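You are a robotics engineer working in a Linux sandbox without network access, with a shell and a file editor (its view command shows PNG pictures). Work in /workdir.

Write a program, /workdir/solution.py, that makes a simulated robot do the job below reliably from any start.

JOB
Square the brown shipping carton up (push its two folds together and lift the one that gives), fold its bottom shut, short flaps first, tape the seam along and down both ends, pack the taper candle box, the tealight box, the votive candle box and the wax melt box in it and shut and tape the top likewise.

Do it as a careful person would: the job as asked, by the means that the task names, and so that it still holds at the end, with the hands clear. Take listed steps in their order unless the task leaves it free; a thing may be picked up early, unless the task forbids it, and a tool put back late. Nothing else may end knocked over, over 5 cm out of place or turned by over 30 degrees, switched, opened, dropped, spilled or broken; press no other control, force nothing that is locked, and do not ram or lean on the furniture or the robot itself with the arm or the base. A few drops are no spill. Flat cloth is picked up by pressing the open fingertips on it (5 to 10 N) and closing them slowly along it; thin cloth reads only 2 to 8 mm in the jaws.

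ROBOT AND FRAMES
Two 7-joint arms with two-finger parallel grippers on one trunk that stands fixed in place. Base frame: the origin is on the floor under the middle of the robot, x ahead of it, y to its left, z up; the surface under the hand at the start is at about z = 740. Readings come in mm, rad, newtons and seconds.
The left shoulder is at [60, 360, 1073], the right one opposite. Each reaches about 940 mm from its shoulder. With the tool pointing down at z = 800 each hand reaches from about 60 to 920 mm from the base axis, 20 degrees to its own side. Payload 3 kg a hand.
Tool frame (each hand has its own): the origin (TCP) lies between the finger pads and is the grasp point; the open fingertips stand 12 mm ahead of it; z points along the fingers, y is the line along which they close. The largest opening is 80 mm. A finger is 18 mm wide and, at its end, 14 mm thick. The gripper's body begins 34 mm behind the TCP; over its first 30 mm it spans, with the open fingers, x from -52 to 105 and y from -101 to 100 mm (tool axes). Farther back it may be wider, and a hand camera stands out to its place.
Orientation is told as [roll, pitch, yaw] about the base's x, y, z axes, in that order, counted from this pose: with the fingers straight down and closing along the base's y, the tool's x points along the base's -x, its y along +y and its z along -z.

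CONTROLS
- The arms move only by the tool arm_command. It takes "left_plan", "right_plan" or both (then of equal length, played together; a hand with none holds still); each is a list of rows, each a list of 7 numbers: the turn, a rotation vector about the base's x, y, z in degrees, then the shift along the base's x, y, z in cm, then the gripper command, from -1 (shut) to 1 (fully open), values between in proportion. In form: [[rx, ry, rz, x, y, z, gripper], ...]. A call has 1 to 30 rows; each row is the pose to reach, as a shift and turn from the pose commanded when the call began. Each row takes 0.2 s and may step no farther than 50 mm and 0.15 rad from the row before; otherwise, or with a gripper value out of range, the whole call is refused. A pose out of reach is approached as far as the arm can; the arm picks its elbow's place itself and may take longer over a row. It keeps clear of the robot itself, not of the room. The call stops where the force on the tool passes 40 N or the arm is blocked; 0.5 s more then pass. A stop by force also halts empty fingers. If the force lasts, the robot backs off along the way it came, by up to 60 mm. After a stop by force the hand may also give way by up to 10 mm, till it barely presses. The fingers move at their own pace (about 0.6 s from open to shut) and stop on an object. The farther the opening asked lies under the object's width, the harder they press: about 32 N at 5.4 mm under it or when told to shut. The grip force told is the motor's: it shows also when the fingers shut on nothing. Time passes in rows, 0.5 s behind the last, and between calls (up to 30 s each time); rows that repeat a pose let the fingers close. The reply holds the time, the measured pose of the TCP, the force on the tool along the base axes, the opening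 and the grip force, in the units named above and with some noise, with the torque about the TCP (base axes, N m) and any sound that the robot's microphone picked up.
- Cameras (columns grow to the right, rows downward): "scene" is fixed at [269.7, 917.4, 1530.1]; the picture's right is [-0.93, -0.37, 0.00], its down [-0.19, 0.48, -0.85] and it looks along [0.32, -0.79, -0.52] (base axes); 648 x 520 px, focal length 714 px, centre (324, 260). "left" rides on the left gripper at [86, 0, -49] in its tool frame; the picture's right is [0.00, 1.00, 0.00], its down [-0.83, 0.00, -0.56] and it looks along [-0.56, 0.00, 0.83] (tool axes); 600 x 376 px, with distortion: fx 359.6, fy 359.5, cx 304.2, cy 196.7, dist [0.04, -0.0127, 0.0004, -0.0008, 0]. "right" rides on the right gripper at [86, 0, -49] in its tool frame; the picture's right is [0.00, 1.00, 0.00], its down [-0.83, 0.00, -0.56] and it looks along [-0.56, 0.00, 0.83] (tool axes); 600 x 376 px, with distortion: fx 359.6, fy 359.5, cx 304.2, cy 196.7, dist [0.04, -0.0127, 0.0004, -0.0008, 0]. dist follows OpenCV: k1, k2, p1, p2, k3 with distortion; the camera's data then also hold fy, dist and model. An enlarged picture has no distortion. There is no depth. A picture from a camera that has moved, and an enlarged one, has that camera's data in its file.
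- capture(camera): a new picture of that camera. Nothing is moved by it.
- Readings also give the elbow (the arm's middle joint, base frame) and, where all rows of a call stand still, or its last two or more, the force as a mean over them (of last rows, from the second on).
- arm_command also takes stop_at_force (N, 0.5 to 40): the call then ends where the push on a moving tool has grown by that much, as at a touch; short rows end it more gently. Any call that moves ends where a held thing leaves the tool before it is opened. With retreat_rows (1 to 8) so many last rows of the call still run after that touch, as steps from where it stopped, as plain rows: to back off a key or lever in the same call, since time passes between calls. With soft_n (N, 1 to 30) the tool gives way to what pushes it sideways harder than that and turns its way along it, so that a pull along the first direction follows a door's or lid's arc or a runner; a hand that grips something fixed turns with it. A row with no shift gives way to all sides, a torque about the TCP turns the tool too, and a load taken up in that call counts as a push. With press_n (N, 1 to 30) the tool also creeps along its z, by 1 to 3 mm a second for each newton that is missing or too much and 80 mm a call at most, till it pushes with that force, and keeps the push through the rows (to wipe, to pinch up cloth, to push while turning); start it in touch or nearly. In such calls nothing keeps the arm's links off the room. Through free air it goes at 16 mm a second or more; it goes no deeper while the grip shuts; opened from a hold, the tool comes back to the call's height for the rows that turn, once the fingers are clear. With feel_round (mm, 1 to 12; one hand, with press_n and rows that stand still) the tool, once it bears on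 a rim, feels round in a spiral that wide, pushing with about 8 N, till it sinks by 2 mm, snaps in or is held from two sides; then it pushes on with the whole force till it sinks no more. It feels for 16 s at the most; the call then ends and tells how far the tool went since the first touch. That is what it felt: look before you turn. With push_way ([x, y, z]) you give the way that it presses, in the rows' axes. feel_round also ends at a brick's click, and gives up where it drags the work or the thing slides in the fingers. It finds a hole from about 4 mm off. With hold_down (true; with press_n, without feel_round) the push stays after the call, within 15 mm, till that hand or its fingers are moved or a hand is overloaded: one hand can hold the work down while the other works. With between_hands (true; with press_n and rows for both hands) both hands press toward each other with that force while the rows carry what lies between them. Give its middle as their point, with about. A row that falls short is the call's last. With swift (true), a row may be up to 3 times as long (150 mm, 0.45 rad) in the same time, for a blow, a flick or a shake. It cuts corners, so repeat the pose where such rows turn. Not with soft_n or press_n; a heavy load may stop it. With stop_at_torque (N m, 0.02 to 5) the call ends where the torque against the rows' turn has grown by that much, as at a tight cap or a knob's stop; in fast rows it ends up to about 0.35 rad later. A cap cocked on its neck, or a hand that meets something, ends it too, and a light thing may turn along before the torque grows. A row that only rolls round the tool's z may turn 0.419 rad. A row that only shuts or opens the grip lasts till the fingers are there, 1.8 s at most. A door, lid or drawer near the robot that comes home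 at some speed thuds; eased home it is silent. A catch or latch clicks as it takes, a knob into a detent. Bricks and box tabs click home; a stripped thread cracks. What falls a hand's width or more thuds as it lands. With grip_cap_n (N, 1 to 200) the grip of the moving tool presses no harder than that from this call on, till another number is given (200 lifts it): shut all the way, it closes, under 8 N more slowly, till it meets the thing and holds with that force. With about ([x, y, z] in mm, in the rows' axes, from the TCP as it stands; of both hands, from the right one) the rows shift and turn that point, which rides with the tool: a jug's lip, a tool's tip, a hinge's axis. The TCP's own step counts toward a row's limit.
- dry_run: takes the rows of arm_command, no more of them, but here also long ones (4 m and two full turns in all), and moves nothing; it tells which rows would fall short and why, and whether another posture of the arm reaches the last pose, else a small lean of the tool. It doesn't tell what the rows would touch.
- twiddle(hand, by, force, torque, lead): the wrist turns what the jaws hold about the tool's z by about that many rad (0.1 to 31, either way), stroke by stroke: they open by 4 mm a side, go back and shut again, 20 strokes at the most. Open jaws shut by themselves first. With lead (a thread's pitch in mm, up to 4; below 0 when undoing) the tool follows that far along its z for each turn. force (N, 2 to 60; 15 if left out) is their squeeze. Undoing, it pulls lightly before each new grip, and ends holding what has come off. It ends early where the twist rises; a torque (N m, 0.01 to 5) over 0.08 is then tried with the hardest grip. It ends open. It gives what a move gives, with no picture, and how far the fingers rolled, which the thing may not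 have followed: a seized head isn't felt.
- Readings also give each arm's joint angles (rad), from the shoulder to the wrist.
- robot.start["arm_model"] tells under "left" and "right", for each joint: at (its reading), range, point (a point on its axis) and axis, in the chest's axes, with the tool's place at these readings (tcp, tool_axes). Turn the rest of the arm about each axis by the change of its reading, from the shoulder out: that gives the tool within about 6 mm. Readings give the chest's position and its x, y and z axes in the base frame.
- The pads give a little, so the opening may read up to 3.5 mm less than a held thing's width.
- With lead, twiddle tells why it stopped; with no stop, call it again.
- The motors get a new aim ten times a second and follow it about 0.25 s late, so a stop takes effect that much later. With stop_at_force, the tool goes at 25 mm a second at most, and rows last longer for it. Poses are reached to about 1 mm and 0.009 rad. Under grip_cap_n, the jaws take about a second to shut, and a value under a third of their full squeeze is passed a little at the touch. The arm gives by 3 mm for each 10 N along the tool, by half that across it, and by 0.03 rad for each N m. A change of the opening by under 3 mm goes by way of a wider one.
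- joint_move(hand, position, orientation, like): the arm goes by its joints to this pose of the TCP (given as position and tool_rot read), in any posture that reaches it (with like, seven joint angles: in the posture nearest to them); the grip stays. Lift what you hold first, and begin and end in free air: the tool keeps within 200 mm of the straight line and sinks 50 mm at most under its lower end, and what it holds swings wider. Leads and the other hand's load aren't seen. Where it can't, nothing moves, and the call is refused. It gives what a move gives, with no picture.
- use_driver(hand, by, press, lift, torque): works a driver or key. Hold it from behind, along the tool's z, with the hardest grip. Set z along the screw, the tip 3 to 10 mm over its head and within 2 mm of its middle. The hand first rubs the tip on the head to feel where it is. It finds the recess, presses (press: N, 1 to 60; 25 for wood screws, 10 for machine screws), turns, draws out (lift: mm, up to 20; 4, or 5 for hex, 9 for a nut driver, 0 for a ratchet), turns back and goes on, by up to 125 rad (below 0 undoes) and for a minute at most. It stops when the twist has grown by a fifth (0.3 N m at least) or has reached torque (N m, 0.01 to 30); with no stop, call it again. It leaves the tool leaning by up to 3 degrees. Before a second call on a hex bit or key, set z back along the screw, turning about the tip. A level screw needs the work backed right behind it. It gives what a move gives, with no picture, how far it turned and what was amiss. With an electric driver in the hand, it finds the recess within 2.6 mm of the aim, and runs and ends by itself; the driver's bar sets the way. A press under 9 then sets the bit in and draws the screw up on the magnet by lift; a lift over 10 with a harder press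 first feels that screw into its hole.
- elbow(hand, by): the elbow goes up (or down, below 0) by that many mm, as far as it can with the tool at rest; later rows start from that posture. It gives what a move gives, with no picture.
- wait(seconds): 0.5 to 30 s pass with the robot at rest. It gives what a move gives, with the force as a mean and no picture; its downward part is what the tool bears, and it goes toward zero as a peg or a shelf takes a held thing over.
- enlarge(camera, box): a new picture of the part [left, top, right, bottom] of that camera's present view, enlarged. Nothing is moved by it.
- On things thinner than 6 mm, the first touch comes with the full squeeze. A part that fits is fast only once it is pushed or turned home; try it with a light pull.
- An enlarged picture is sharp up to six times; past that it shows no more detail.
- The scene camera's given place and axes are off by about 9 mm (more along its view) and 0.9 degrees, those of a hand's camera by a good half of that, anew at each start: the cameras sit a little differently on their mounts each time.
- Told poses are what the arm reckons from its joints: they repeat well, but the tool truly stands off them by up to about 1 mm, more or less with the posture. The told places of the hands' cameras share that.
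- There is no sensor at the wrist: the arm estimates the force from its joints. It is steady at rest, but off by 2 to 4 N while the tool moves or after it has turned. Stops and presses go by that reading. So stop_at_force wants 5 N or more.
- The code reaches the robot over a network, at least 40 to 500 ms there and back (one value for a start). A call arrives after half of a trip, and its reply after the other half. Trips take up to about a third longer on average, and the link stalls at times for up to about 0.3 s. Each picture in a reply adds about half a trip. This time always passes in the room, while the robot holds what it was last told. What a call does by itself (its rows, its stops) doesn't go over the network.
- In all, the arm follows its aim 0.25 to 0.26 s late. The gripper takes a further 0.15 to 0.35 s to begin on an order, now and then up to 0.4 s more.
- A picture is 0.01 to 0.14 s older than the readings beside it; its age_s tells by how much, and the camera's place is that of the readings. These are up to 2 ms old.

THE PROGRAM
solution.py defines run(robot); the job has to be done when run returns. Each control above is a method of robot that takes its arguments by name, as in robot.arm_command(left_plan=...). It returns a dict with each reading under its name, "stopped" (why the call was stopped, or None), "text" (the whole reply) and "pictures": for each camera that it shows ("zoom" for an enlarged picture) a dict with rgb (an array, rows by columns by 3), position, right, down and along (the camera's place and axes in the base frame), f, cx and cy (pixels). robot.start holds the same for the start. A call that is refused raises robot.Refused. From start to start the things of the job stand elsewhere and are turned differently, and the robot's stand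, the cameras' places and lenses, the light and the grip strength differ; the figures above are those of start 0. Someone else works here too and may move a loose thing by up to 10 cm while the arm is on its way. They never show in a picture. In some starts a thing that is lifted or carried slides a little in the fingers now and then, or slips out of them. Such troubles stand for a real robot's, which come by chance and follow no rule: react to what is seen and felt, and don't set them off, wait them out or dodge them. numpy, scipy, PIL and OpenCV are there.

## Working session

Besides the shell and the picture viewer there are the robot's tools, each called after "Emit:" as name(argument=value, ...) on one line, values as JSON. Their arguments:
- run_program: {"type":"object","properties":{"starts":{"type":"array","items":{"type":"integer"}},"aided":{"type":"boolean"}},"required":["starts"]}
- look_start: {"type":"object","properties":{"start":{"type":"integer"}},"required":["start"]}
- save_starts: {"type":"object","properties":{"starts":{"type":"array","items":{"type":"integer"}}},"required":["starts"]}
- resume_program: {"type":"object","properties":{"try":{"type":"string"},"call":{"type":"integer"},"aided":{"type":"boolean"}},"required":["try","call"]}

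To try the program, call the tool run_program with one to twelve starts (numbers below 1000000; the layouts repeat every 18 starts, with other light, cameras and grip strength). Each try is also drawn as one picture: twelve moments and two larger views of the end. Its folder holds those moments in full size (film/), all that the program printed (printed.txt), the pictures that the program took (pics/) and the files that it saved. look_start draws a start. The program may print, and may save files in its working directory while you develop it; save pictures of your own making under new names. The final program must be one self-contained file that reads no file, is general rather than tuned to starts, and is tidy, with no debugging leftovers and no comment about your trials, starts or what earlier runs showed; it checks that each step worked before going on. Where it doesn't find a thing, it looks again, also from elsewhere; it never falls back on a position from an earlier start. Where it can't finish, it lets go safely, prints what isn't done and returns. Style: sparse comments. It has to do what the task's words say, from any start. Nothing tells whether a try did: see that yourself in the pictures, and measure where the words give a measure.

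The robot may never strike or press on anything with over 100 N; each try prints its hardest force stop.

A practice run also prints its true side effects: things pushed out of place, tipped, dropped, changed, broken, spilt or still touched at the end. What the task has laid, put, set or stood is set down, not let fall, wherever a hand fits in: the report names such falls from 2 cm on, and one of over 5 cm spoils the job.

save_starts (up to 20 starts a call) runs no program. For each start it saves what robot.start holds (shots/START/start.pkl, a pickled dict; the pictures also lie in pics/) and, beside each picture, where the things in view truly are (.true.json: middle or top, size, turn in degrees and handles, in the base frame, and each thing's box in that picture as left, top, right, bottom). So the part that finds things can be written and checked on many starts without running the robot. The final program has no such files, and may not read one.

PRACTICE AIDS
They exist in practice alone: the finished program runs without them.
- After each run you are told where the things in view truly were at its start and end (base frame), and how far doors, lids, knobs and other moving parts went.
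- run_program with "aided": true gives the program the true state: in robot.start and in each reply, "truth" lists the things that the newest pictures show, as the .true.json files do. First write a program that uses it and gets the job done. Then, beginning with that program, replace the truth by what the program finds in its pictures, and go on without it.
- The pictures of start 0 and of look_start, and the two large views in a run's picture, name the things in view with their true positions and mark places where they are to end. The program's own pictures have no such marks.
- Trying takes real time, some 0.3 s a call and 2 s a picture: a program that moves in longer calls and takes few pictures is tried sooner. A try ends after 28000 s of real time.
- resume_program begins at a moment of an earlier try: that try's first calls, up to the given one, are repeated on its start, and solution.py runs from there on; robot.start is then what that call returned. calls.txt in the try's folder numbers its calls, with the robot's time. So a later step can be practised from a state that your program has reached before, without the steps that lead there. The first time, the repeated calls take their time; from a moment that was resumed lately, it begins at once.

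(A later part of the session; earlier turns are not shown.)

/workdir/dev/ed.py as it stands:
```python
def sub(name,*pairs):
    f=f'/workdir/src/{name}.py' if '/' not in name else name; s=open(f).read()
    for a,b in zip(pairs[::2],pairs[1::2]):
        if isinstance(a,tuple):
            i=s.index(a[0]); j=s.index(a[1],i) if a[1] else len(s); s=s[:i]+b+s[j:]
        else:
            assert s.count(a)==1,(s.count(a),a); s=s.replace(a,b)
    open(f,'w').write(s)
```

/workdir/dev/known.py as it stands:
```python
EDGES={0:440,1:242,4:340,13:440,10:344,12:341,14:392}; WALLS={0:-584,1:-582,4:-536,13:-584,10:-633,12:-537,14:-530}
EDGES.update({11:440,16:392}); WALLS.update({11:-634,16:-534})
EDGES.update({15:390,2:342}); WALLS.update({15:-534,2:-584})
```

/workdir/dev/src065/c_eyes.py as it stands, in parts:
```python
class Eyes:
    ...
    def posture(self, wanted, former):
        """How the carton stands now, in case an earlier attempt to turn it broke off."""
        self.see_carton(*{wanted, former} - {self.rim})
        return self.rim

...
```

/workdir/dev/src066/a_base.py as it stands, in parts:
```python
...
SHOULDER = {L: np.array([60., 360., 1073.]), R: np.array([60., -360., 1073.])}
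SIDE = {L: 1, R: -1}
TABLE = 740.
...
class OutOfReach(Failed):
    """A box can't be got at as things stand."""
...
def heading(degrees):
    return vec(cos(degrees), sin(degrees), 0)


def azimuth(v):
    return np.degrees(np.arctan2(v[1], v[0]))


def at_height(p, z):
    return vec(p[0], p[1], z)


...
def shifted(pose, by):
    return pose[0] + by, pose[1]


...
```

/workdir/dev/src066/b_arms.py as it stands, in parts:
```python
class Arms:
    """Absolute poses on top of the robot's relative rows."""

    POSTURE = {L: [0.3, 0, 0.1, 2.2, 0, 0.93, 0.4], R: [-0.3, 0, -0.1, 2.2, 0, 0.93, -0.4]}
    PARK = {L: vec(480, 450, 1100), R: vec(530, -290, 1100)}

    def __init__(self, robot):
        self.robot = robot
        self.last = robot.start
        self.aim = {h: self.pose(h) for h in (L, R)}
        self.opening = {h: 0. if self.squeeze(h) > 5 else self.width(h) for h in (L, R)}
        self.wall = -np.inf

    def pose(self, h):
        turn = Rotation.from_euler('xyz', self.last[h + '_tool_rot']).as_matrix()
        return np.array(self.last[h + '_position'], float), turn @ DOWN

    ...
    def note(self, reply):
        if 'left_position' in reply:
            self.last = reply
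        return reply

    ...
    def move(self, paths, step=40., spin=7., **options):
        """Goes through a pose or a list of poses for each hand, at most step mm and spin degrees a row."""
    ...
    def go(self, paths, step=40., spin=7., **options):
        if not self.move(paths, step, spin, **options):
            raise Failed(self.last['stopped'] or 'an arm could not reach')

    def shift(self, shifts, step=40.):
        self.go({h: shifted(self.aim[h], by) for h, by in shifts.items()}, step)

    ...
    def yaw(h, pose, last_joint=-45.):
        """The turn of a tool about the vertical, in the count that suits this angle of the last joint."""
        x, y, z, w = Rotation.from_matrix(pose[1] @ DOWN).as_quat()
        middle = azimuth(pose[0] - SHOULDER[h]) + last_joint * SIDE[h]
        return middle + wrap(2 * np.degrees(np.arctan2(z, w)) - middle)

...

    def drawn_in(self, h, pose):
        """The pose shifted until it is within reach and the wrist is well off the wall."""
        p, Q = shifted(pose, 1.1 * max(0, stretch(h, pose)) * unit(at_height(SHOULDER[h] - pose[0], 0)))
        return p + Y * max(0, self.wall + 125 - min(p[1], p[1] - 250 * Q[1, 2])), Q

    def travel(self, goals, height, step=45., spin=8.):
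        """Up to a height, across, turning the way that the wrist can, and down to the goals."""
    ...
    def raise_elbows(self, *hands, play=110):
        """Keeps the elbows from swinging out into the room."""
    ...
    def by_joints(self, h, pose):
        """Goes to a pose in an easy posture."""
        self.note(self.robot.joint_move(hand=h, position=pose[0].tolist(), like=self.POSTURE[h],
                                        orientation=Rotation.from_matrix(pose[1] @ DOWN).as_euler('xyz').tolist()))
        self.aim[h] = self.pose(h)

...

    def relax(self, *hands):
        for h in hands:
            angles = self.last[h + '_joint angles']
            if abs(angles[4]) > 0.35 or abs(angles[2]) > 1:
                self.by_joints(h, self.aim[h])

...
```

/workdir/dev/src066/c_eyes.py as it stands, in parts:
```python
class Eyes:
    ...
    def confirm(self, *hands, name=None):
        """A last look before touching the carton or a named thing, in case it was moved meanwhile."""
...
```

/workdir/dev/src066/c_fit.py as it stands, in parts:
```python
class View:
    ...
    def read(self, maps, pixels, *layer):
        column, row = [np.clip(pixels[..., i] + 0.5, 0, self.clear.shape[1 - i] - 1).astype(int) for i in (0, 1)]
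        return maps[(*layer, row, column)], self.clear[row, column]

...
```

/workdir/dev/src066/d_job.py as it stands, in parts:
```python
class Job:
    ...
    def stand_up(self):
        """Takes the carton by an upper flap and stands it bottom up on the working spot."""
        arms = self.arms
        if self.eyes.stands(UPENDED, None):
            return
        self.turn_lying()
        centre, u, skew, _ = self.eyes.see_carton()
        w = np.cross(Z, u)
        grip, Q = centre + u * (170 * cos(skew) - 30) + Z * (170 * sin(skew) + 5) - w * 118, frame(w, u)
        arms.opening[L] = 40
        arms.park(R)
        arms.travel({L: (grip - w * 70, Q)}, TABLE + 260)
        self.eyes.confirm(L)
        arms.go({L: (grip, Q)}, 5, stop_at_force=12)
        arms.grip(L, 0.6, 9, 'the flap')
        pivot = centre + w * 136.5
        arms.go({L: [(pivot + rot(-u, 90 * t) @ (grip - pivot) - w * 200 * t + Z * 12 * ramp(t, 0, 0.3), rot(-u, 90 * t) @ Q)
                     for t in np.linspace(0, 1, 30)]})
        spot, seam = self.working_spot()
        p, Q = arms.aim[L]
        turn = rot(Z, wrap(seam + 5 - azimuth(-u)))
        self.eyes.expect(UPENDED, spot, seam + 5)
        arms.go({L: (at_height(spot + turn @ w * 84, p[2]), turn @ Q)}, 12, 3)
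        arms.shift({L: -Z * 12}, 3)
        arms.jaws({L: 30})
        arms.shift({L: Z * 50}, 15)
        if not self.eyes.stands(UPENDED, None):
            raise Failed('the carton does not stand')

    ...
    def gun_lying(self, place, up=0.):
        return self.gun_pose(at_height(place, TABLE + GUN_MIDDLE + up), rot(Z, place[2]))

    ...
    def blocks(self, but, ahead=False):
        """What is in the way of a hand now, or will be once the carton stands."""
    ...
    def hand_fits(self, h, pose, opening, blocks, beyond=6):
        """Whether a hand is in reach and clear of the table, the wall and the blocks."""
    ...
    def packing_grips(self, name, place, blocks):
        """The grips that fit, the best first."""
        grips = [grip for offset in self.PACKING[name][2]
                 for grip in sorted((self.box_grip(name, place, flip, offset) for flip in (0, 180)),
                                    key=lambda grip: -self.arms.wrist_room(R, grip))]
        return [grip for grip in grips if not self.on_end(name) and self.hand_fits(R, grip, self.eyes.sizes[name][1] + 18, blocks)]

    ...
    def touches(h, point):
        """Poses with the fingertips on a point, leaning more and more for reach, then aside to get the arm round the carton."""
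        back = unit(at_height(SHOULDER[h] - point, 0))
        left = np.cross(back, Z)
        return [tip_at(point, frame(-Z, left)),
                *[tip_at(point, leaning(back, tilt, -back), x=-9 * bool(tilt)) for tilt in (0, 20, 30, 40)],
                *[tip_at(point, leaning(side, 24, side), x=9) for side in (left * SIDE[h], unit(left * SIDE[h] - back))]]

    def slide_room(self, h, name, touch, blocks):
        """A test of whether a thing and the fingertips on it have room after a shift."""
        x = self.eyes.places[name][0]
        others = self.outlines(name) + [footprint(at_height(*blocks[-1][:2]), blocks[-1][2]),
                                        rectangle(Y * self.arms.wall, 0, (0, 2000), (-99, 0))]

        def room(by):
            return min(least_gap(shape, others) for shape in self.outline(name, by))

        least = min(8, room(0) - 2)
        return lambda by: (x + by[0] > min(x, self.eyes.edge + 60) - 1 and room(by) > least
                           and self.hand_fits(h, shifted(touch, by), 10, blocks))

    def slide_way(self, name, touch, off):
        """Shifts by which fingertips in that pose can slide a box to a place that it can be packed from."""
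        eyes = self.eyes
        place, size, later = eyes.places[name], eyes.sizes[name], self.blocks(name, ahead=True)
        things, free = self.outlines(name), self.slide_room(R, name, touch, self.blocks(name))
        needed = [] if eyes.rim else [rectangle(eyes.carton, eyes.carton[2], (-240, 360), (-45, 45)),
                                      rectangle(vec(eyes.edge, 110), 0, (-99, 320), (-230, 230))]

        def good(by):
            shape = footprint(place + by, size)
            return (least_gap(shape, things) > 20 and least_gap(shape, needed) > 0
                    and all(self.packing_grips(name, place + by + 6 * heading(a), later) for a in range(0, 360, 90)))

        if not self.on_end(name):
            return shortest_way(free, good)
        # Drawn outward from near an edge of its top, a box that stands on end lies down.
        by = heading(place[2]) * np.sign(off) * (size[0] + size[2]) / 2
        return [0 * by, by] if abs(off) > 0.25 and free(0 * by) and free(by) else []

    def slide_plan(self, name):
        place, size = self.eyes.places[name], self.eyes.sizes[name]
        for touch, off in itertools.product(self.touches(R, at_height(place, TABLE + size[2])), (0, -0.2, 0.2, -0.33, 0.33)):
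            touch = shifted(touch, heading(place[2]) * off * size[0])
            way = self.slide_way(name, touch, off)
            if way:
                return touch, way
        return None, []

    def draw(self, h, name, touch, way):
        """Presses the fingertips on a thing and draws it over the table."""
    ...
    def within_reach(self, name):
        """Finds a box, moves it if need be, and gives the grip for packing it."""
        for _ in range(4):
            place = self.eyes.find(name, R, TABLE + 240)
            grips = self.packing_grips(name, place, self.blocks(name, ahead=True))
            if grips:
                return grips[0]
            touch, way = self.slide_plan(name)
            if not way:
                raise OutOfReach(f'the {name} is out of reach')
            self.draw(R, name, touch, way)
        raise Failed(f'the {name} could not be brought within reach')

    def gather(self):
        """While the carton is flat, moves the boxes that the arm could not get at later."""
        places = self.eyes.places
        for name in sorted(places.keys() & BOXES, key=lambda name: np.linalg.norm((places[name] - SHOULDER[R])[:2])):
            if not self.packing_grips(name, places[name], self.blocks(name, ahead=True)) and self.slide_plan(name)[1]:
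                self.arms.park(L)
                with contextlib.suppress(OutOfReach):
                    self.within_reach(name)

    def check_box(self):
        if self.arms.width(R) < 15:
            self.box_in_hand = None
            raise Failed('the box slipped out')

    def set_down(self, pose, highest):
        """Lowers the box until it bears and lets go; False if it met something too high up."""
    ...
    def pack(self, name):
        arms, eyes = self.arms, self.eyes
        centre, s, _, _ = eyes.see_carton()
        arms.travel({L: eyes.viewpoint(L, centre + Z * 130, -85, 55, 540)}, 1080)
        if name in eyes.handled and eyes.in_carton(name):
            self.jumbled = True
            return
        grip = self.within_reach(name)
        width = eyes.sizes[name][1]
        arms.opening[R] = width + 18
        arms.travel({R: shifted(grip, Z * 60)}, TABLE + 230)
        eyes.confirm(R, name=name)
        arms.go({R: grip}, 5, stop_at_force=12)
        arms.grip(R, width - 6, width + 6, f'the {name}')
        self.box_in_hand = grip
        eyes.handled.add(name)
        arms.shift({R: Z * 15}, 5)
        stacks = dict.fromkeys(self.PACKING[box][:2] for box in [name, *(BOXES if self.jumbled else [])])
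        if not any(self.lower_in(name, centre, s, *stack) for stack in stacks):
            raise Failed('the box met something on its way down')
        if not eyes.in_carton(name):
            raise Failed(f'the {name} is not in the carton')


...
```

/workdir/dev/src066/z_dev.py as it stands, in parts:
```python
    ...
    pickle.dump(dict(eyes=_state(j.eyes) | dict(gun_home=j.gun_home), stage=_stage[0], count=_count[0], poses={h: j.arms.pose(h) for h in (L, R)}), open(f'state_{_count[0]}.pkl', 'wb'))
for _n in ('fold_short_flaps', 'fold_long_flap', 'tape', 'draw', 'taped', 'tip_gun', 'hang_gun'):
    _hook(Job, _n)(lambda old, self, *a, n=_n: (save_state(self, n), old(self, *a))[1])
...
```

View /workdir/v/m.png

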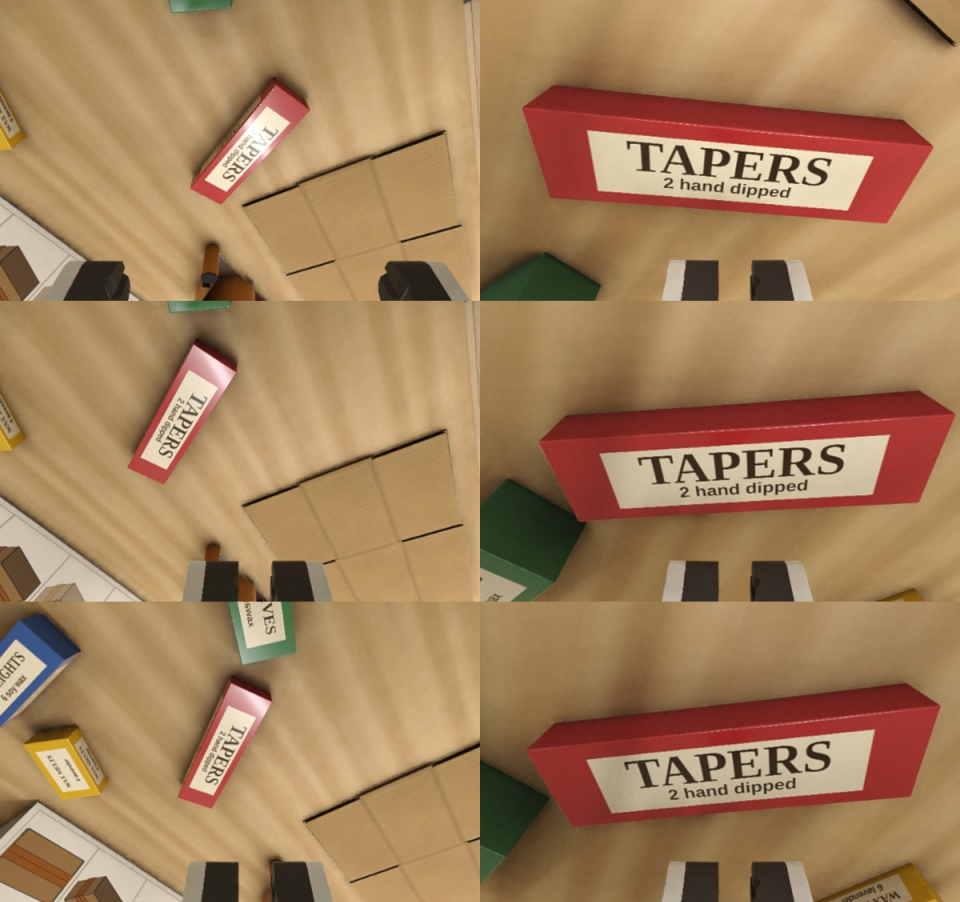

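```bash
cd /workdir; cat > /tmp/e5.py <<'EOF'
exec(open('/workdir/dev/ed.py').read())
sub('b_arms',
'''    POSTURE = {L: [0.3, 0, 0.1, 2.2, 0, 0.93, 0.4], R: [-0.3, 0, -0.1, 2.2, 0, 0.93, -0.4]}
''','',
'''        """Goes to a pose in an easy posture."""
        self.note(self.robot.joint_move(hand=h, position=pose[0].tolist(), like=self.POSTURE[h],
''','''        """Goes to a pose with the arm untwisted and its elbow up."""
        bearing = azimuth(pose[0] - SHOULDER[h])
        like = np.radians([-SIDE[h] * bearing, 0, 0, 125, 0, 55, SIDE[h] * (self.yaw(h, pose) - bearing)])
        self.note(self.robot.joint_move(hand=h, position=pose[0].tolist(), like=like.tolist(),
''',
'''    def relax(self, *hands):
''','''    def relax(self, *hands, twist=0.55):
''',"abs(angles[2]) > 1:","abs(angles[2]) > twist:")
sub('d_job',
'''        arms.opening[L] = 40
        arms.travel({L: self.gun_lying(place, 70)}, 1000)
        arms.raise_elbows(L, play=0)
''','''        arms.relax(L, twist=0.1)
        arms.opening[L] = 40
        arms.travel({L: self.gun_lying(place, 70)}, 1000)
''',
('    def slide_plan','    def draw'),
'''    def moving_plan(self, name):
        """A way to carry a box or, failing that, to draw it to where it can be packed from; None if there is none."""
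        place, size = self.eyes.places[name], self.eyes.sizes[name]
        for grip in self.packing_grips(name, place, self.blocks(name)):
            way = self.slide_way(name, grip, 0)
            if way:
                return functools.partial(self.carry, name, grip, way)
        for touch, off in itertools.product(self.touches(R, at_height(place, TABLE + size[2])), (0, -0.2, 0.2, -0.33, 0.33)):
            touch = shifted(touch, heading(place[2]) * off * size[0])
            way = self.slide_way(name, touch, off)
            if way:
                return functools.partial(self.draw, R, name, touch, way)
        return None

    def carry(self, name, grip, way):
        self.pick_up(name, grip)
        self.arms.go({R: [shifted(grip, by + Z * 15) for by in way]}, 15)
        self.set_down(shifted(grip, way[-1]), np.inf)
        self.eyes.places[name] = self.eyes.places[name] + way[-1]
        self.arms.shift({R: Z * 60})

''',
'''            touch, way = self.slide_plan(name)
            if not way:
                raise OutOfReach(f'the {name} is out of reach')
            self.draw(R, name, touch, way)
''','''            move = self.moving_plan(name)
            if not move:
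                raise OutOfReach(f'the {name} is out of reach')
            move()
''',
"and self.slide_plan(name)[1]:","and self.moving_plan(name):",
('''        grip = self.within_reach(name)
''','        stacks = dict'),'''        self.pick_up(name, self.within_reach(name))
''',
'''    def check_box(self):''','''    def pick_up(self, name, grip):
        arms, width = self.arms, self.eyes.sizes[name][1]
        arms.opening[R] = width + 18
        arms.travel({R: shifted(grip, Z * 60)}, TABLE + 230)
        self.eyes.confirm(R, name=name)
        arms.go({R: grip}, 5, stop_at_force=12)
        arms.grip(R, width - 6, width + 6, f'the {name}')
        self.box_in_hand = grip
        self.eyes.handled.add(name)
        arms.shift({R: Z * 15}, 5)

    def check_box(self):''')
sub('z_dev',"'tape', 'draw',","'tape', 'draw', 'carry',")
EOF
python3 /tmp/e5.py; ./mk fails=8; grep -n 'slide_plan\|draw\|POSTURE' dev/fake.py | cut -c1-200; sed -n 20,75p dev/fake.py | cut -c1-220
```

```text
40:_s=Job.draw
44:Job.draw=_sa
            p,Q=s.P[h]; n=len(plan)
            for r in plan:
                new=p+vec(*r[3:6])*10,Rotation.from_rotvec(r[:3],degrees=True).as_matrix()@Q
                assert np.linalg.norm(new[0]-s.P[h][0])<=50 and np.linalg.norm(turn_between(new[1],s.P[h][1]))<=.15
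                s.P[h]=new
                for kind,v in(('far',stretch(h,new)),('wrist',-Arms.wrist_room(Arms,h,new) if new[1][2,2]<-.8 else -1),('wall',WALL+60-min(new[0][1],(new[0]-200*new[1][:,2])[1]))):
                    if v>0: key=(*where,h[0],kind); s.bad[key]=max(s.bad.get(key,0),round(v))
            s.w[h]=max(22,(r[6]+1)*40)
        s.t+=n*.2+.8; s.n+=1; return s.rep()
    def wait(s,seconds): s.t+=seconds+.3; return s.rep()
Arms.press=lambda s,*a:3.; Arms.grip=lambda s,h,*a:s.jaws({h:0}); Arms.at_rest=lambda s:{h:-5*heading(J.eyes.carton[2]) for h in(L,R)}
Eyes.look=lambda s,*h,**k:(s.arms.wait(),[None]*len(h))[1]; Eyes.confirm=lambda *a,**k:None; Eyes.locate=lambda *a:True; Eyes.fit_carton=lambda e,*a:(200,e.carton_model,e.carton,e.rim); Model.merit=lambda *a:99
Eyes.held_gun=lambda s:np.zeros(6); Eyes.tape_cover=lambda *a:1.
Eyes.in_carton=lambda s,n:(s.places.pop(n),1)[1]
def after(n,f):
    old=getattr(Job,n); setattr(Job,n,lambda s,*a:(old(s,*a),f(s.eyes.carton,*a))[0])
def short(c,rim):
    if rim==UPENDED: c[2]-=7; c[:2]+=(-3,-3)
    c[[5,7]]=62
after('fold_short_flaps',short); after('fold_long_flap',lambda c,h,r:c.__setitem__(6 if h==L else 4,42)); after('tape',lambda c,r:c.__setitem__(slice(4,8),90))
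_s=Job.draw
def _sa(s,h,n,t,w):
    print(n[:3],s.eyes.places[n],end=''); _s(s,h,n,t,w); p=s.eyes.places[n]; print('->',p[:2],round(np.degrees(np.arccos(-s.arms.aim[h][1][2,2]))),'LATE '*bool(s.eyes.rim),end=' ')
    if n==GUN: G[:3]=p
Job.draw=_sa
import os; G=np.zeros(6); rng=np.random.default_rng(int(os.environ.get('DROP',0)))
def fg(e): e.see_carton(); e.arms.park(R); e.look_at({L:(gun_point(G),0,25,380)}); e.places[GUN]=G[:3].copy(); return G.copy()
Eyes.fallen_gun=fg
for n in ('tip_gun','hang_gun'): after(n,lambda c,g,grip,p,n=n:(print(n,end=' '),G.__setitem__(slice(None),(*p,769,0,0))))
if 'DROP' in os.environ:
    _t=Job.tape
    def _ta(s,rim):
        s.gun_home=s.eyes.places[GUN]; e=s.eyes
        while True:
            z,*sl=GUN_RESTS[rng.integers(4)]; G[:]=*((s.gun_home[:2]+e.carton[:2]+heading(e.carton[2])[:2]*185)/2+rng.normal(size=2)*110),rng.uniform(-180,180),TABLE+z,*sl
            if all(clearance(FALLEN_GUN.points(G,slice(None)),*b).min()>0 for b in s.blocks(GUN)): break
        print('\n  drop',G,end=' '); e.places[GUN]=G[:3].copy()
        try: _t(s,rim)
        except Failed as x: print('FAILED',x,end=' '); e.places[GUN],s.gun_home=s.gun_home,None; _t(s,rim)
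    Job.tape=_ta
import warnings; warnings.simplefilter('ignore')
for lay in map(int,sys.argv[1:]) if sys.argv[1:] else range(18):
    T=things(lay); t=T.get('red tape gun'); WALL=WALLS.get(lay,min(-535,min(T[n]['centre'][1] for n in BOXES)-62))
    def wo(e,v):
        c=T.get('C',dict(centre=(510,182),yaw=89)); e.carton=vec(*c['centre'][:2],c['yaw'],2,0,0,0,0); e.places={n:vec(*T[n]['centre'][:2],T[n]['yaw']) for n in BOXES}
        e.places[GUN]=vec(*(t['centre']+rot(Z,t['yaw'])@vec(36.5,9.6,0))[:2],t['yaw']) if t else vec(*GUNS[lay])
        e.sizes[GUN]=GUN_BULK; e.edge=EDGES.get(lay,float(np.interp(c['centre'][0],(400,530,575,630),(240,340,400,440)))); e.arms.wall=WALL
    Eyes.work_out=wo; r=Rob(); J=Job(r); print(lay,end=': ')
    try:
        for what,step in J.plan(): step()
    except Failed as e: print('FAILED',what,e,end=' ')
    print('t',round(r.t),J.eyes.carton[:3],*['/'.join(k)+f' {v};' for k,v in r.bad.items()])
```

```bash
cd /workdir; cat > /tmp/e6.py <<'EOF'
exec(open('/workdir/dev/ed.py').read())
sub('d_job',
"def slide_room(self, h, name, touch, blocks):","def slide_room(self, h, name, touch, blocks, opening=10):",
"self.hand_fits(h, shifted(touch, by), 10, blocks))","self.hand_fits(h, shifted(touch, by), opening, blocks))",
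'''    def slide_way(self, name, touch, off):
        """Shifts by which fingertips in that pose can slide a box to a place that it can be packed from."""''',
'''    def slide_way(self, name, touch, off=0, opening=10):
        """Shifts by which a hand in that pose can take a box to a place that it can be packed from."""''',
"self.slide_room(R, name, touch, self.blocks(name))","self.slide_room(R, name, touch, self.blocks(name), opening)",
"self.slide_way(name, grip, 0)","self.slide_way(name, grip, opening=size[1] + 18)")
sub('/workdir/dev/fake.py',"Job.draw=_sa\n","Job.draw=_sa\nafter('carry',lambda c,n,g,w:print('carry',n[:3],w[-1],end=' '))\n")
EOF
python3 /tmp/e6.py; ./mk fails=8; (timeout 550 python3 dev/fake.py 0 1 2 3 4 5 6 7 8 > /tmp/f1 2>&1 &  timeout 550 python3 dev/fake.py 9 10 11 12 13 14 15 16 17 > /tmp/f2 2>&1; wait); cat /tmp/f1 /tmp/f2 | cut -c1-220
```

```text
0: t 883 [537.  67.  21.] take_gun/l/far 4; return_gun/l/far 4; pick_up/r/far 5;
1: t 930 [469.   7.  16.] turn_over/l/wrist 5;
2: t 896 [499.  37.  20.] turn_over/l/wrist 1;
3: wax [ 841.  -57. -128.]-> [811. -57.] 20  t 910 [510.  57.  21.]
4: tea [818. -17.  93.]-> [ 818. -167.] 20  t 929 [487.  27.  18.]
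5: tea [ 883. -181.  161.]-> [ 843. -181.] 20  t 923 [510.  47.  20.]
6: t 919 [489.  27.  19.] turn_over/l/wrist 2;
7: tea [810. -28.  76.]-> [790. -38.] 20  t 934 [497.  37.  20.] turn_over/l/wrist 2;
8: tap [ 462. -467.  -57.]-> [ 462. -437.] 0  wax [ 822. -453. -132.]-> [ 822. -403.] 0  t 972 [493.  37.  20.] turn_over/l/wrist 1;
9: t 917 [495.  37.  20.] turn_over/l/wrist 1;
10: wax [ 617. -507. -165.]-> [ 607. -507.] 0  t 959 [501.  37.  20.] turn_over/l/wrist 1;
11: tea [ 901. -147.   48.]-> [ 851. -257.] 20  t 929 [537.  67.  21.] draw/r/far 2; take_gun/l/wrist 10; tape/l/wrist 10; return_gun/l/wrist 10; shut/l/wrist 9;
12: carry tap [  90. -110.    0.] t 874 [498.  37.  20.] turn_over/l/wrist 1;
13: vot [ 907. -242.    7.]-> [ 867. -242.] 20  tea [867. -99.  54.]-> [ 827. -119.] 20 LATE  t 943 [537.  67.  21.] draw/r/far 3;
14: tea [885. -47. -78.]-> [785. -47.] 40  t 935 [499.  37.  20.] turn_over/l/wrist 1; pick_up/r/far 3;
15: t 884 [497.  37.  20.] turn_over/l/wrist 2;
16: tea [852.   4. 147.]-> [802. -66.] 20  t 939 [499.  37.  20.] draw/r/far 6; turn_over/l/wrist 1;
17: vot [ 710. -456. -174.]-> [ 710. -416.] 0  t 939 [499.  37.  20.] turn_over/l/wrist 1;
```

Emit:
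run_program(starts=[124,125,126,127,128,129,131,133,135,137,138,139])

```text
start 124: the program ran to its end; ended at 1209 s after 640 calls; force stops 1, the hardest at 40 N; side effects: none; picture: runs/067_start124/film.png
truly, at the start (base frame, mm): brown shipping carton middle [597.0, 77.0, 742.0], turned -95.0 degrees; taper candle box middle [578.0, -400.0, 753.0], turned -30.0 degrees; brown shipping carton inside top [553.0, 81.0, 829.0], turned -95.0 degrees; tealight box middle [852.0, 4.0, 757.0], turned 147.0 degrees; votive candle box middle [852.0, -287.0, 761.0], turned 111.0 degrees; wax melt box middle [784.0, -430.0, 754.0], turned -23.0 degrees; brown shipping carton right bottom flap middle [491.0, -120.0, 745.0], turned to -0.0 degrees (shut 90.0, open 0.0); brown shipping carton right wall middle [580.0, -128.0, 745.0], turned to 2.0 degrees (shut 90.0, open 0.0); brown shipping carton back bottom flap middle [490.0, -85.0, 752.0], turned to 0.0 degrees (shut 90.0, open 0.0); brown shipping carton back wall middle [583.0, -92.0, 752.0], turned to 178.0 degrees (shut 90.0, open 0.0); brown shipping carton right top flap middle [670.0, -135.0, 745.0], turned to -0.0 degrees (shut 90.0, open 0.0); brown shipping carton left wall middle [600.0, 112.0, 749.0], turned to 2.0 degrees (shut 90.0, open 0.0); brown shipping carton back top flap middle [677.0, -100.0, 752.0], turned to 0.0 degrees (shut 90.0, open 0.0); brown shipping carton left bottom flap middle [510.0, 119.0, 749.0], turned to 0.0 degrees (shut 90.0, open 0.0); brown shipping carton left top flap middle [689.0, 105.0, 749.0], turned to 0.0 degrees (shut 90.0, open 0.0); brown shipping carton front bottom flap middle [503.0, 85.0, 742.0], turned to -0.0 degrees (shut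 90.0, open 0.0)
truly, at the end (base frame, mm): brown shipping carton middle [463.0, 117.0, 792.0], turned 21.0 degrees; brown shipping carton back top flap middle [510.0, -5.0, 843.0], turned to 90.3 degrees (shut 90.0, open 0.0); brown shipping carton back wall middle [526.0, -45.0, 792.0], turned to 90.6 degrees (shut 90.0, open 0.0); brown shipping carton left top flap middle [420.0, 8.0, 839.0], turned to 90.0 degrees (shut 90.0, open 0.0); brown shipping carton right top flap middle [568.0, 63.0, 839.0], turned to 90.0 degrees (shut 90.0, open 0.0); brown shipping carton left wall middle [380.0, -7.0, 792.0], turned to 89.4 degrees (shut 90.0, open 0.0)
truly, parts that move: brown shipping carton right bottom flap turns from 90 (shut) to 0 (open) degrees: -0 at the start, -0 to 120.3 on the way, 89.7 at the end; brown shipping carton right wall turns from 90 (shut) to 0 (open) degrees: 2 at the start, 2 to 89.9 on the way, 89.4 at the end; brown shipping carton back bottom flap turns from 90 (shut) to 0 (open) degrees: 0 at the start, -3 to 90.3 on the way, 90 at the end; brown shipping carton back wall turns from 90 (shut) to 0 (open) degrees: 178 at the start, 46.3 to 178 on the way, 90.6 at the end; brown shipping carton right top flap turns from 90 (shut) to 0 (open) degrees: -0 at the start, -0 to 110 on the way, 90 at the end; brown shipping carton left wall turns from 90 (shut) to 0 (open) degrees: 2 at the start, 2 to 133.7 on the way, 89.4 at the end; brown shipping carton back top flap turns from 90 (shut) to 0 (open) degrees: 0 at the start, -1.9 to 90.3 on the way, 90.3 at the end; brown shipping carton left bottom flap turns from 90 (shut) to 0 (open) degrees: 0 at the start, 0 to 121.5 on the way, 89.7 at the end
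Squaring the carton: stopped in row 1 (left hand): the force on the tool passed its limit at 40 N (the readings are from after the stop); the commanded pose is now the measured one.

start 125: the program ran to its end; ended at 1107 s after 592 calls; force stops 0; side effects: none; picture: runs/067_start125/film.png
truly, at the start (base frame, mm): brown shipping carton middle [519.0, 71.0, 742.0], turned -92.0 degrees; taper candle box middle [559.0, -371.0, 753.0], turned -138.0 degrees; brown shipping carton inside top [475.0, 72.0, 828.0], turned -92.0 degrees; tealight box middle [749.0, -267.0, 757.0], turned -42.0 degrees; votive candle box middle [710.0, -456.0, 761.0], turned -174.0 degrees; wax melt box middle [428.0, -285.0, 754.0], turned -92.0 degrees; brown shipping carton left top flap middle [610.0, 103.0, 749.0], turned to 0.0 degrees (shut 90.0, open 0.0); brown shipping carton front top flap middle [613.0, 68.0, 742.0], turned to 0.0 degrees (shut 90.0, open 0.0); red tape gun middle [771.0, 241.0, 769.0], turned -69.0 degrees; brown shipping carton left wall middle [520.0, 106.0, 749.0], turned to 2.0 degrees (shut 90.0, open 0.0); brown shipping carton right wall middle [513.0, -134.0, 745.0], turned to 2.0 degrees (shut 90.0, open 0.0); brown shipping carton left bottom flap middle [430.0, 109.0, 749.0], turned to 0.0 degrees (shut 90.0, open 0.0); brown shipping carton right top flap middle [603.0, -137.0, 745.0], turned to -0.0 degrees (shut 90.0, open 0.0); brown shipping carton back top flap middle [608.0, -102.0, 752.0], turned to 0.0 degrees (shut 90.0, open 0.0); brown shipping carton front bottom flap middle [425.0, 74.0, 742.0], turned to 0.0 degrees (shut 90.0, open 0.0); brown shipping carton back wall middle [514.0, -99.0, 752.0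], turned to 178.0 degrees (shut 90.0, open 0.0)
truly, at the end (base frame, mm): brown shipping carton middle [459.0, 107.0, 792.0], turned 22.0 degrees; brown shipping carton back top flap middle [509.0, -14.0, 843.0], turned to 90.3 degrees (shut 90.0, open 0.0); brown shipping carton back wall middle [525.0, -54.0, 792.0], turned to 90.6 degrees (shut 90.0, open 0.0); brown shipping carton left top flap middle [419.0, -3.0, 839.0], turned to 90.0 degrees (shut 90.0, open 0.0); brown shipping carton right top flap middle [565.0, 55.0, 839.0], turned to 90.0 degrees (shut 90.0, open 0.0); brown shipping carton left wall middle [379.0, -19.0, 792.0], turned to 89.4 degrees (shut 90.0, open 0.0); brown shipping carton front top flap middle [475.0, 67.0, 843.0], turned to 90.2 degrees (shut 90.0, open 0.0)
truly, parts that move: brown shipping carton left top flap turns from 90 (shut) to 0 (open) degrees: 0 at the start, 0 to 103.8 on the way, 90 at the end; brown shipping carton front top flap turns from 90 (shut) to 0 (open) degrees: 0 at the start, 0 to 90.3 on the way, 90.2 at the end; brown shipping carton left wall turns from 90 (shut) to 0 (open) degrees: 2 at the start, 2 to 135 on the way, 89.4 at the end; brown shipping carton right wall turns from 90 (shut) to 0 (open) degrees: 2 at the start, 2 to 89.9 on the way, 89.4 at the end; brown shipping carton left bottom flap turns from 90 (shut) to 0 (open) degrees: 0 at the start, 0 to 120.2 on the way, 89.7 at the end; brown shipping carton right top flap turns from 90 (shut) to 0 (open) degrees: -0 at the start, -0 to 110 on the way, 90 at the end; brown shipping carton back top flap turns from 90 (shut) to 0 (open) degrees: 0 at the start, -1.7 to 90.3 on the way, 90.3 at the end; brown shipping carton front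 bottom flap turns from 90 (shut) to 0 (open) degrees: 0 at the start, -1.5 to 90.3 on the way, 90 at the end

start 126: the program ran to its end; ended at 1079 s after 554 calls; force stops 0; side effects: none; picture: runs/067_start126/film.png
truly, at the start (base frame, mm): brown shipping carton middle [544.0, 7.0, 742.0], turned -84.0 degrees; taper candle box middle [551.0, -375.0, 753.0], turned -147.0 degrees; brown shipping carton inside top [499.0, 2.0, 828.0], turned -84.0 degrees; tealight box middle [852.0, -373.0, 757.0], turned -140.0 degrees; votive candle box middle [796.0, -227.0, 761.0], turned 64.0 degrees; wax melt box middle [710.0, -389.0, 754.0], turned -67.0 degrees; brown shipping carton right bottom flap middle [474.0, -206.0, 745.0], turned to -0.0 degrees (shut 90.0, open 0.0); brown shipping carton back bottom flap middle [467.0, -171.0, 752.0], turned to 0.0 degrees (shut 90.0, open 0.0); brown shipping carton right wall middle [564.0, -197.0, 745.0], turned to 2.0 degrees (shut 90.0, open 0.0); brown shipping carton back wall middle [560.0, -162.0, 752.0], turned to 178.0 degrees (shut 90.0, open 0.0); brown shipping carton left top flap middle [630.0, 51.0, 749.0], turned to 0.0 degrees (shut 90.0, open 0.0); brown shipping carton left wall middle [540.0, 42.0, 749.0], turned to 2.0 degrees (shut 90.0, open 0.0); brown shipping carton back top flap middle [654.0, -153.0, 752.0], turned to 0.0 degrees (shut 90.0, open 0.0); brown shipping carton front top flap middle [637.0, 16.0, 742.0], turned to 0.0 degrees (shut 90.0, open 0.0); brown shipping carton left bottom flap middle [451.0, 33.0, 749.0], turned to 0.0 degrees (shut 90.0, open 0.0); brown shipping carton front bottom flap middle [450.0, -2.0, 742.0], turned to 0.0 degrees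 (shut 90.0, open 0.0)
truly, at the end (base frame, mm): brown shipping carton middle [500.0, 143.0, 792.0], turned 22.0 degrees; brown shipping carton back top flap middle [551.0, 22.0, 843.0], turned to 90.3 degrees (shut 90.0, open 0.0); brown shipping carton back wall middle [567.0, -18.0, 792.0], turned to 90.7 degrees (shut 90.0, open 0.0); brown shipping carton left top flap middle [461.0, 33.0, 839.0], turned to 90.0 degrees (shut 90.0, open 0.0); brown shipping carton front top flap middle [516.0, 103.0, 843.0], turned to 90.2 degrees (shut 90.0, open 0.0); brown shipping carton left wall middle [421.0, 17.0, 792.0], turned to 89.3 degrees (shut 90.0, open 0.0)
truly, parts that move: brown shipping carton right bottom flap turns from 90 (shut) to 0 (open) degrees: -0 at the start, -0 to 121.4 on the way, 89.7 at the end; brown shipping carton back bottom flap turns from 90 (shut) to 0 (open) degrees: 0 at the start, -3 to 90.3 on the way, 90 at the end; brown shipping carton right wall turns from 90 (shut) to 0 (open) degrees: 2 at the start, 2 to 92.7 on the way, 89.3 at the end; brown shipping carton back wall turns from 90 (shut) to 0 (open) degrees: 178 at the start, 47.1 to 178 on the way, 90.7 at the end; brown shipping carton left top flap turns from 90 (shut) to 0 (open) degrees: 0 at the start, 0 to 103.5 on the way, 90 at the end; brown shipping carton left wall turns from 90 (shut) to 0 (open) degrees: 2 at the start, 2 to 132.9 on the way, 89.3 at the end; brown shipping carton back top flap turns from 90 (shut) to 0 (open) degrees: 0 at the start, -1.6 to 90.3 on the way, 90.3 at the end; brown shipping carton front top flap turns from 90 (shut) to 0 (open) degrees: 0 at the start, -0.5 to 90.3 on the way, 90.2 at the end

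start 127: the program ran to its end; ended at 1428 s after 629 calls; force stops 0; side effects: none; picture: runs/067_start127/film.png
truly, at the start (base frame, mm): brown shipping carton middle [396.0, 19.0, 742.0], turned -81.0 degrees; taper candle box middle [392.0, -411.0, 753.0], turned -147.0 degrees; brown shipping carton inside top [352.0, 12.0, 828.0], turned -81.0 degrees; tealight box middle [688.0, -181.0, 757.0], turned -116.0 degrees; votive candle box middle [737.0, -352.0, 761.0], turned 109.0 degrees; wax melt box middle [526.0, -518.0, 754.0], turned 88.0 degrees; brown shipping carton left top flap middle [480.0, 67.0, 749.0], turned to 0.0 degrees (shut 90.0, open 0.0); brown shipping carton front top flap middle [489.0, 33.0, 742.0], turned to 0.0 degrees (shut 90.0, open 0.0); brown shipping carton back top flap middle [515.0, -135.0, 752.0], turned to 0.0 degrees (shut 90.0, open 0.0); red tape gun middle [684.0, 223.0, 769.0], turned -84.0 degrees; brown shipping carton right wall middle [427.0, -184.0, 745.0], turned to 2.0 degrees (shut 90.0, open 0.0); brown shipping carton right bottom flap middle [338.0, -197.0, 745.0], turned to -0.0 degrees (shut 90.0, open 0.0); brown shipping carton left wall middle [391.0, 54.0, 749.0], turned to 2.0 degrees (shut 90.0, open 0.0); brown shipping carton right top flap middle [516.0, -170.0, 745.0], turned to -0.0 degrees (shut 90.0, open 0.0); brown shipping carton back wall middle [422.0, -149.0, 752.0], turned to 178.0 degrees (shut 90.0, open 0.0); brown shipping carton back bottom flap middle [329.0, -163.0, 752.0], turned to 0.0 degrees (shut 90.0, open 0.0)
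truly, at the end (base frame, mm): brown shipping carton middle [434.0, 82.0, 792.0], turned 16.0 degrees; brown shipping carton back top flap middle [473.0, -43.0, 843.0], turned to 90.3 degrees (shut 90.0, open 0.0); brown shipping carton back wall middle [485.0, -84.0, 792.0], turned to 90.7 degrees (shut 90.0, open 0.0); brown shipping carton left top flap middle [384.0, -23.0, 839.0], turned to 90.0 degrees (shut 90.0, open 0.0); brown shipping carton right top flap middle [535.0, 21.0, 839.0], turned to 90.0 degrees (shut 90.0, open 0.0); brown shipping carton front top flap middle [446.0, 40.0, 843.0], turned to 90.2 degrees (shut 90.0, open 0.0); brown shipping carton left wall middle [343.0, -35.0, 792.0], turned to 89.3 degrees (shut 90.0, open 0.0); brown shipping carton right wall middle [577.0, 33.0, 792.0], turned to 89.3 degrees (shut 90.0, open 0.0)
truly, parts that move: brown shipping carton left top flap turns from 90 (shut) to 0 (open) degrees: 0 at the start, 0 to 103.6 on the way, 90 at the end; brown shipping carton front top flap turns from 90 (shut) to 0 (open) degrees: 0 at the start, -0.1 to 90.3 on the way, 90.2 at the end; brown shipping carton back top flap turns from 90 (shut) to 0 (open) degrees: 0 at the start, -2 to 90.3 on the way, 90.3 at the end; brown shipping carton right wall turns from 90 (shut) to 0 (open) degrees: 2 at the start, 2 to 89.9 on the way, 89.3 at the end; brown shipping carton right bottom flap turns from 90 (shut) to 0 (open) degrees: -0 at the start, -0 to 120 on the way, 89.7 at the end; brown shipping carton left wall turns from 90 (shut) to 0 (open) degrees: 2 at the start, 2 to 132.2 on the way, 89.3 at the end; brown shipping carton right top flap turns from 90 (shut) to 0 (open) degrees: -0 at the start, -0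 to 110 on the way, 90 at the end; brown shipping carton back wall turns from 90 (shut) to 0 (open) degrees: 178 at the start, 47.8 to 178 on the way, 90.7 at the end

start 128: the program ran to its end; ended at 1206 s after 659 calls; force stops 0; side effects: none; picture: runs/067_start128/film.png
truly, at the start (base frame, mm): brown shipping carton middle [530.0, 55.0, 742.0], turned -90.0 degrees; taper candle box middle [435.0, -343.0, 753.0], turned 113.0 degrees; brown shipping carton inside top [485.0, 55.0, 828.0], turned -90.0 degrees; tealight box middle [583.0, -304.0, 757.0], turned -93.0 degrees; votive candle box middle [837.0, -135.0, 761.0], turned -136.0 degrees; wax melt box middle [704.0, -440.0, 754.0], turned 137.0 degrees; brown shipping carton left wall middle [530.0, 90.0, 749.0], turned to 2.0 degrees (shut 90.0, open 0.0); brown shipping carton left top flap middle [620.0, 90.0, 749.0], turned to 0.0 degrees (shut 90.0, open 0.0); brown shipping carton front top flap middle [624.0, 55.0, 742.0], turned to 0.0 degrees (shut 90.0, open 0.0); brown shipping carton left bottom flap middle [440.0, 90.0, 749.0], turned to 0.0 degrees (shut 90.0, open 0.0); red tape gun middle [754.0, 221.0, 769.0], turned -80.0 degrees; brown shipping carton front bottom flap middle [436.0, 55.0, 742.0], turned to 0.0 degrees (shut 90.0, open 0.0); brown shipping carton right wall middle [530.0, -150.0, 745.0], turned to 2.0 degrees (shut 90.0, open 0.0); brown shipping carton right bottom flap middle [440.0, -150.0, 745.0], turned to -0.0 degrees (shut 90.0, open 0.0); brown shipping carton back wall middle [530.0, -115.0, 752.0], turned to 178.0 degrees (shut 90.0, open 0.0); brown shipping carton right top flap middle [620.0, -150.0, 745.0], turned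 to -0.0 degrees (shut 90.0, open 0.0)
truly, at the end (base frame, mm): brown shipping carton middle [470.0, 114.0, 792.0], turned 20.0 degrees; brown shipping carton back top flap middle [517.0, -7.0, 843.0], turned to 90.3 degrees (shut 90.0, open 0.0); brown shipping carton back wall middle [532.0, -48.0, 792.0], turned to 90.8 degrees (shut 90.0, open 0.0); brown shipping carton left top flap middle [427.0, 6.0, 839.0], turned to 90.0 degrees (shut 90.0, open 0.0); brown shipping carton right top flap middle [575.0, 60.0, 839.0], turned to 90.0 degrees (shut 90.0, open 0.0); brown shipping carton left wall middle [387.0, -9.0, 792.0], turned to 89.2 degrees (shut 90.0, open 0.0); brown shipping carton front top flap middle [485.0, 74.0, 843.0], turned to 90.2 degrees (shut 90.0, open 0.0)
truly, parts that move: brown shipping carton left wall turns from 90 (shut) to 0 (open) degrees: 2 at the start, 2 to 131.9 on the way, 89.2 at the end; brown shipping carton left top flap turns from 90 (shut) to 0 (open) degrees: 0 at the start, 0 to 103.9 on the way, 90 at the end; brown shipping carton front top flap turns from 90 (shut) to 0 (open) degrees: 0 at the start, -0.1 to 90.3 on the way, 90.2 at the end; brown shipping carton left bottom flap turns from 90 (shut) to 0 (open) degrees: 0 at the start, 0 to 120.7 on the way, 89.7 at the end; brown shipping carton front bottom flap turns from 90 (shut) to 0 (open) degrees: 0 at the start, -1.5 to 90.3 on the way, 90 at the end; brown shipping carton right wall turns from 90 (shut) to 0 (open) degrees: 2 at the start, 2 to 89.9 on the way, 89.2 at the end; brown shipping carton right bottom flap turns from 90 (shut) to 0 (open) degrees: -0 at the start, -0 to 122.7 on the way, 89.7 at the end; brown shipping carton back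 wall turns from 90 (shut) to 0 (open) degrees: 178 at the start, 48.1 to 178 on the way, 90.8 at the end

start 129: the program ran to its end; ended at 1148 s after 580 calls; force stops 0; side effects: none; picture: runs/067_start129/film.png
truly, at the start (base frame, mm): brown shipping carton middle [562.0, 153.0, 742.0], turned -105.0 degrees; taper candle box middle [600.0, -254.0, 753.0], turned 5.0 degrees; brown shipping carton inside top [519.0, 165.0, 828.0], turned -105.0 degrees; tealight box middle [705.0, -76.0, 757.0], turned -89.0 degrees; votive candle box middle [773.0, -277.0, 761.0], turned -140.0 degrees; wax melt box middle [841.0, -57.0, 754.0], turned -128.0 degrees; brown shipping carton left bottom flap middle [484.0, 210.0, 749.0], turned to 0.0 degrees (shut 90.0, open 0.0); brown shipping carton front bottom flap middle [471.0, 177.0, 742.0], turned to 0.0 degrees (shut 90.0, open 0.0); brown shipping carton left wall middle [571.0, 187.0, 749.0], turned to 2.0 degrees (shut 90.0, open 0.0); brown shipping carton right wall middle [509.0, -45.0, 745.0], turned to 2.0 degrees (shut 90.0, open 0.0); brown shipping carton right top flap middle [597.0, -68.0, 745.0], turned to -0.0 degrees (shut 90.0, open 0.0); brown shipping carton back wall middle [518.0, -11.0, 752.0], turned to 178.0 degrees (shut 90.0, open 0.0); brown shipping carton left top flap middle [658.0, 164.0, 749.0], turned to 0.0 degrees (shut 90.0, open 0.0); brown shipping carton back top flap middle [609.0, -35.0, 752.0], turned to 0.0 degrees (shut 90.0, open 0.0); brown shipping carton front top flap middle [652.0, 129.0, 742.0], turned to 0.0 degrees (shut 90.0, open 0.0); brown shipping carton back bottom flap middle [428.0, 13.0, 752.0], turned to 0.0 degrees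 (shut 90.0, open 0.0)
truly, at the end (base frame, mm): brown shipping carton middle [484.0, 133.0, 792.0], turned 22.0 degrees; brown shipping carton back top flap middle [535.0, 12.0, 843.0], turned to 90.3 degrees (shut 90.0, open 0.0); brown shipping carton back wall middle [551.0, -28.0, 792.0], turned to 90.7 degrees (shut 90.0, open 0.0); brown shipping carton front top flap middle [500.0, 93.0, 843.0], turned to 90.2 degrees (shut 90.0, open 0.0)
truly, parts that move: brown shipping carton left bottom flap turns from 90 (shut) to 0 (open) degrees: 0 at the start, 0 to 120 on the way, 89.7 at the end; brown shipping carton front bottom flap turns from 90 (shut) to 0 (open) degrees: 0 at the start, -1.5 to 90.3 on the way, 90 at the end; brown shipping carton left wall turns from 90 (shut) to 0 (open) degrees: 2 at the start, 2 to 134 on the way, 89.3 at the end; brown shipping carton right wall turns from 90 (shut) to 0 (open) degrees: 2 at the start, 2 to 89.9 on the way, 89.3 at the end; brown shipping carton right top flap turns from 90 (shut) to 0 (open) degrees: -0 at the start, -0 to 110.1 on the way, 90 at the end; brown shipping carton back wall turns from 90 (shut) to 0 (open) degrees: 178 at the start, 46 to 178 on the way, 90.7 at the end; brown shipping carton left top flap turns from 90 (shut) to 0 (open) degrees: 0 at the start, 0 to 103.8 on the way, 90 at the end; brown shipping carton back top flap turns from 90 (shut) to 0 (open) degrees: 0 at the start, -2.8 to 90.3 on the way, 90.3 at the end

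start 131: the program ran to its end; ended at 1248 s after 582 calls; force stops 0; side effects: none; picture: runs/067_start131/film.png
truly, at the start (base frame, mm): brown shipping carton middle [593.0, 44.0, 742.0], turned -84.0 degrees; taper candle box middle [550.0, -336.0, 753.0], turned 5.0 degrees; brown shipping carton inside top [549.0, 40.0, 829.0], turned -84.0 degrees; tealight box middle [883.0, -181.0, 757.0], turned 161.0 degrees; votive candle box middle [755.0, -278.0, 761.0], turned 14.0 degrees; wax melt box middle [761.0, -384.0, 754.0], turned 8.0 degrees; brown shipping carton right bottom flap middle [524.0, -169.0, 745.0], turned to -0.0 degrees (shut 90.0, open 0.0); brown shipping carton left top flap middle [680.0, 88.0, 749.0], turned to 0.0 degrees (shut 90.0, open 0.0); brown shipping carton left wall middle [590.0, 79.0, 749.0], turned to 2.0 degrees (shut 90.0, open 0.0); brown shipping carton back bottom flap middle [517.0, -134.0, 752.0], turned to 0.0 degrees (shut 90.0, open 0.0); brown shipping carton front top flap middle [687.0, 53.0, 742.0], turned to -0.0 degrees (shut 90.0, open 0.0); brown shipping carton right wall middle [614.0, -160.0, 745.0], turned to 2.0 degrees (shut 90.0, open 0.0); brown shipping carton back wall middle [610.0, -125.0, 752.0], turned to 178.0 degrees (shut 90.0, open 0.0); brown shipping carton left bottom flap middle [501.0, 70.0, 749.0], turned to 0.0 degrees (shut 90.0, open 0.0); red tape gun middle [854.0, 271.0, 769.0], turned -80.0 degrees; brown shipping carton front bottom flap middle [500.0, 35.0, 742.0], turned to -0.0 degrees (shut 90.0, open 0.0)
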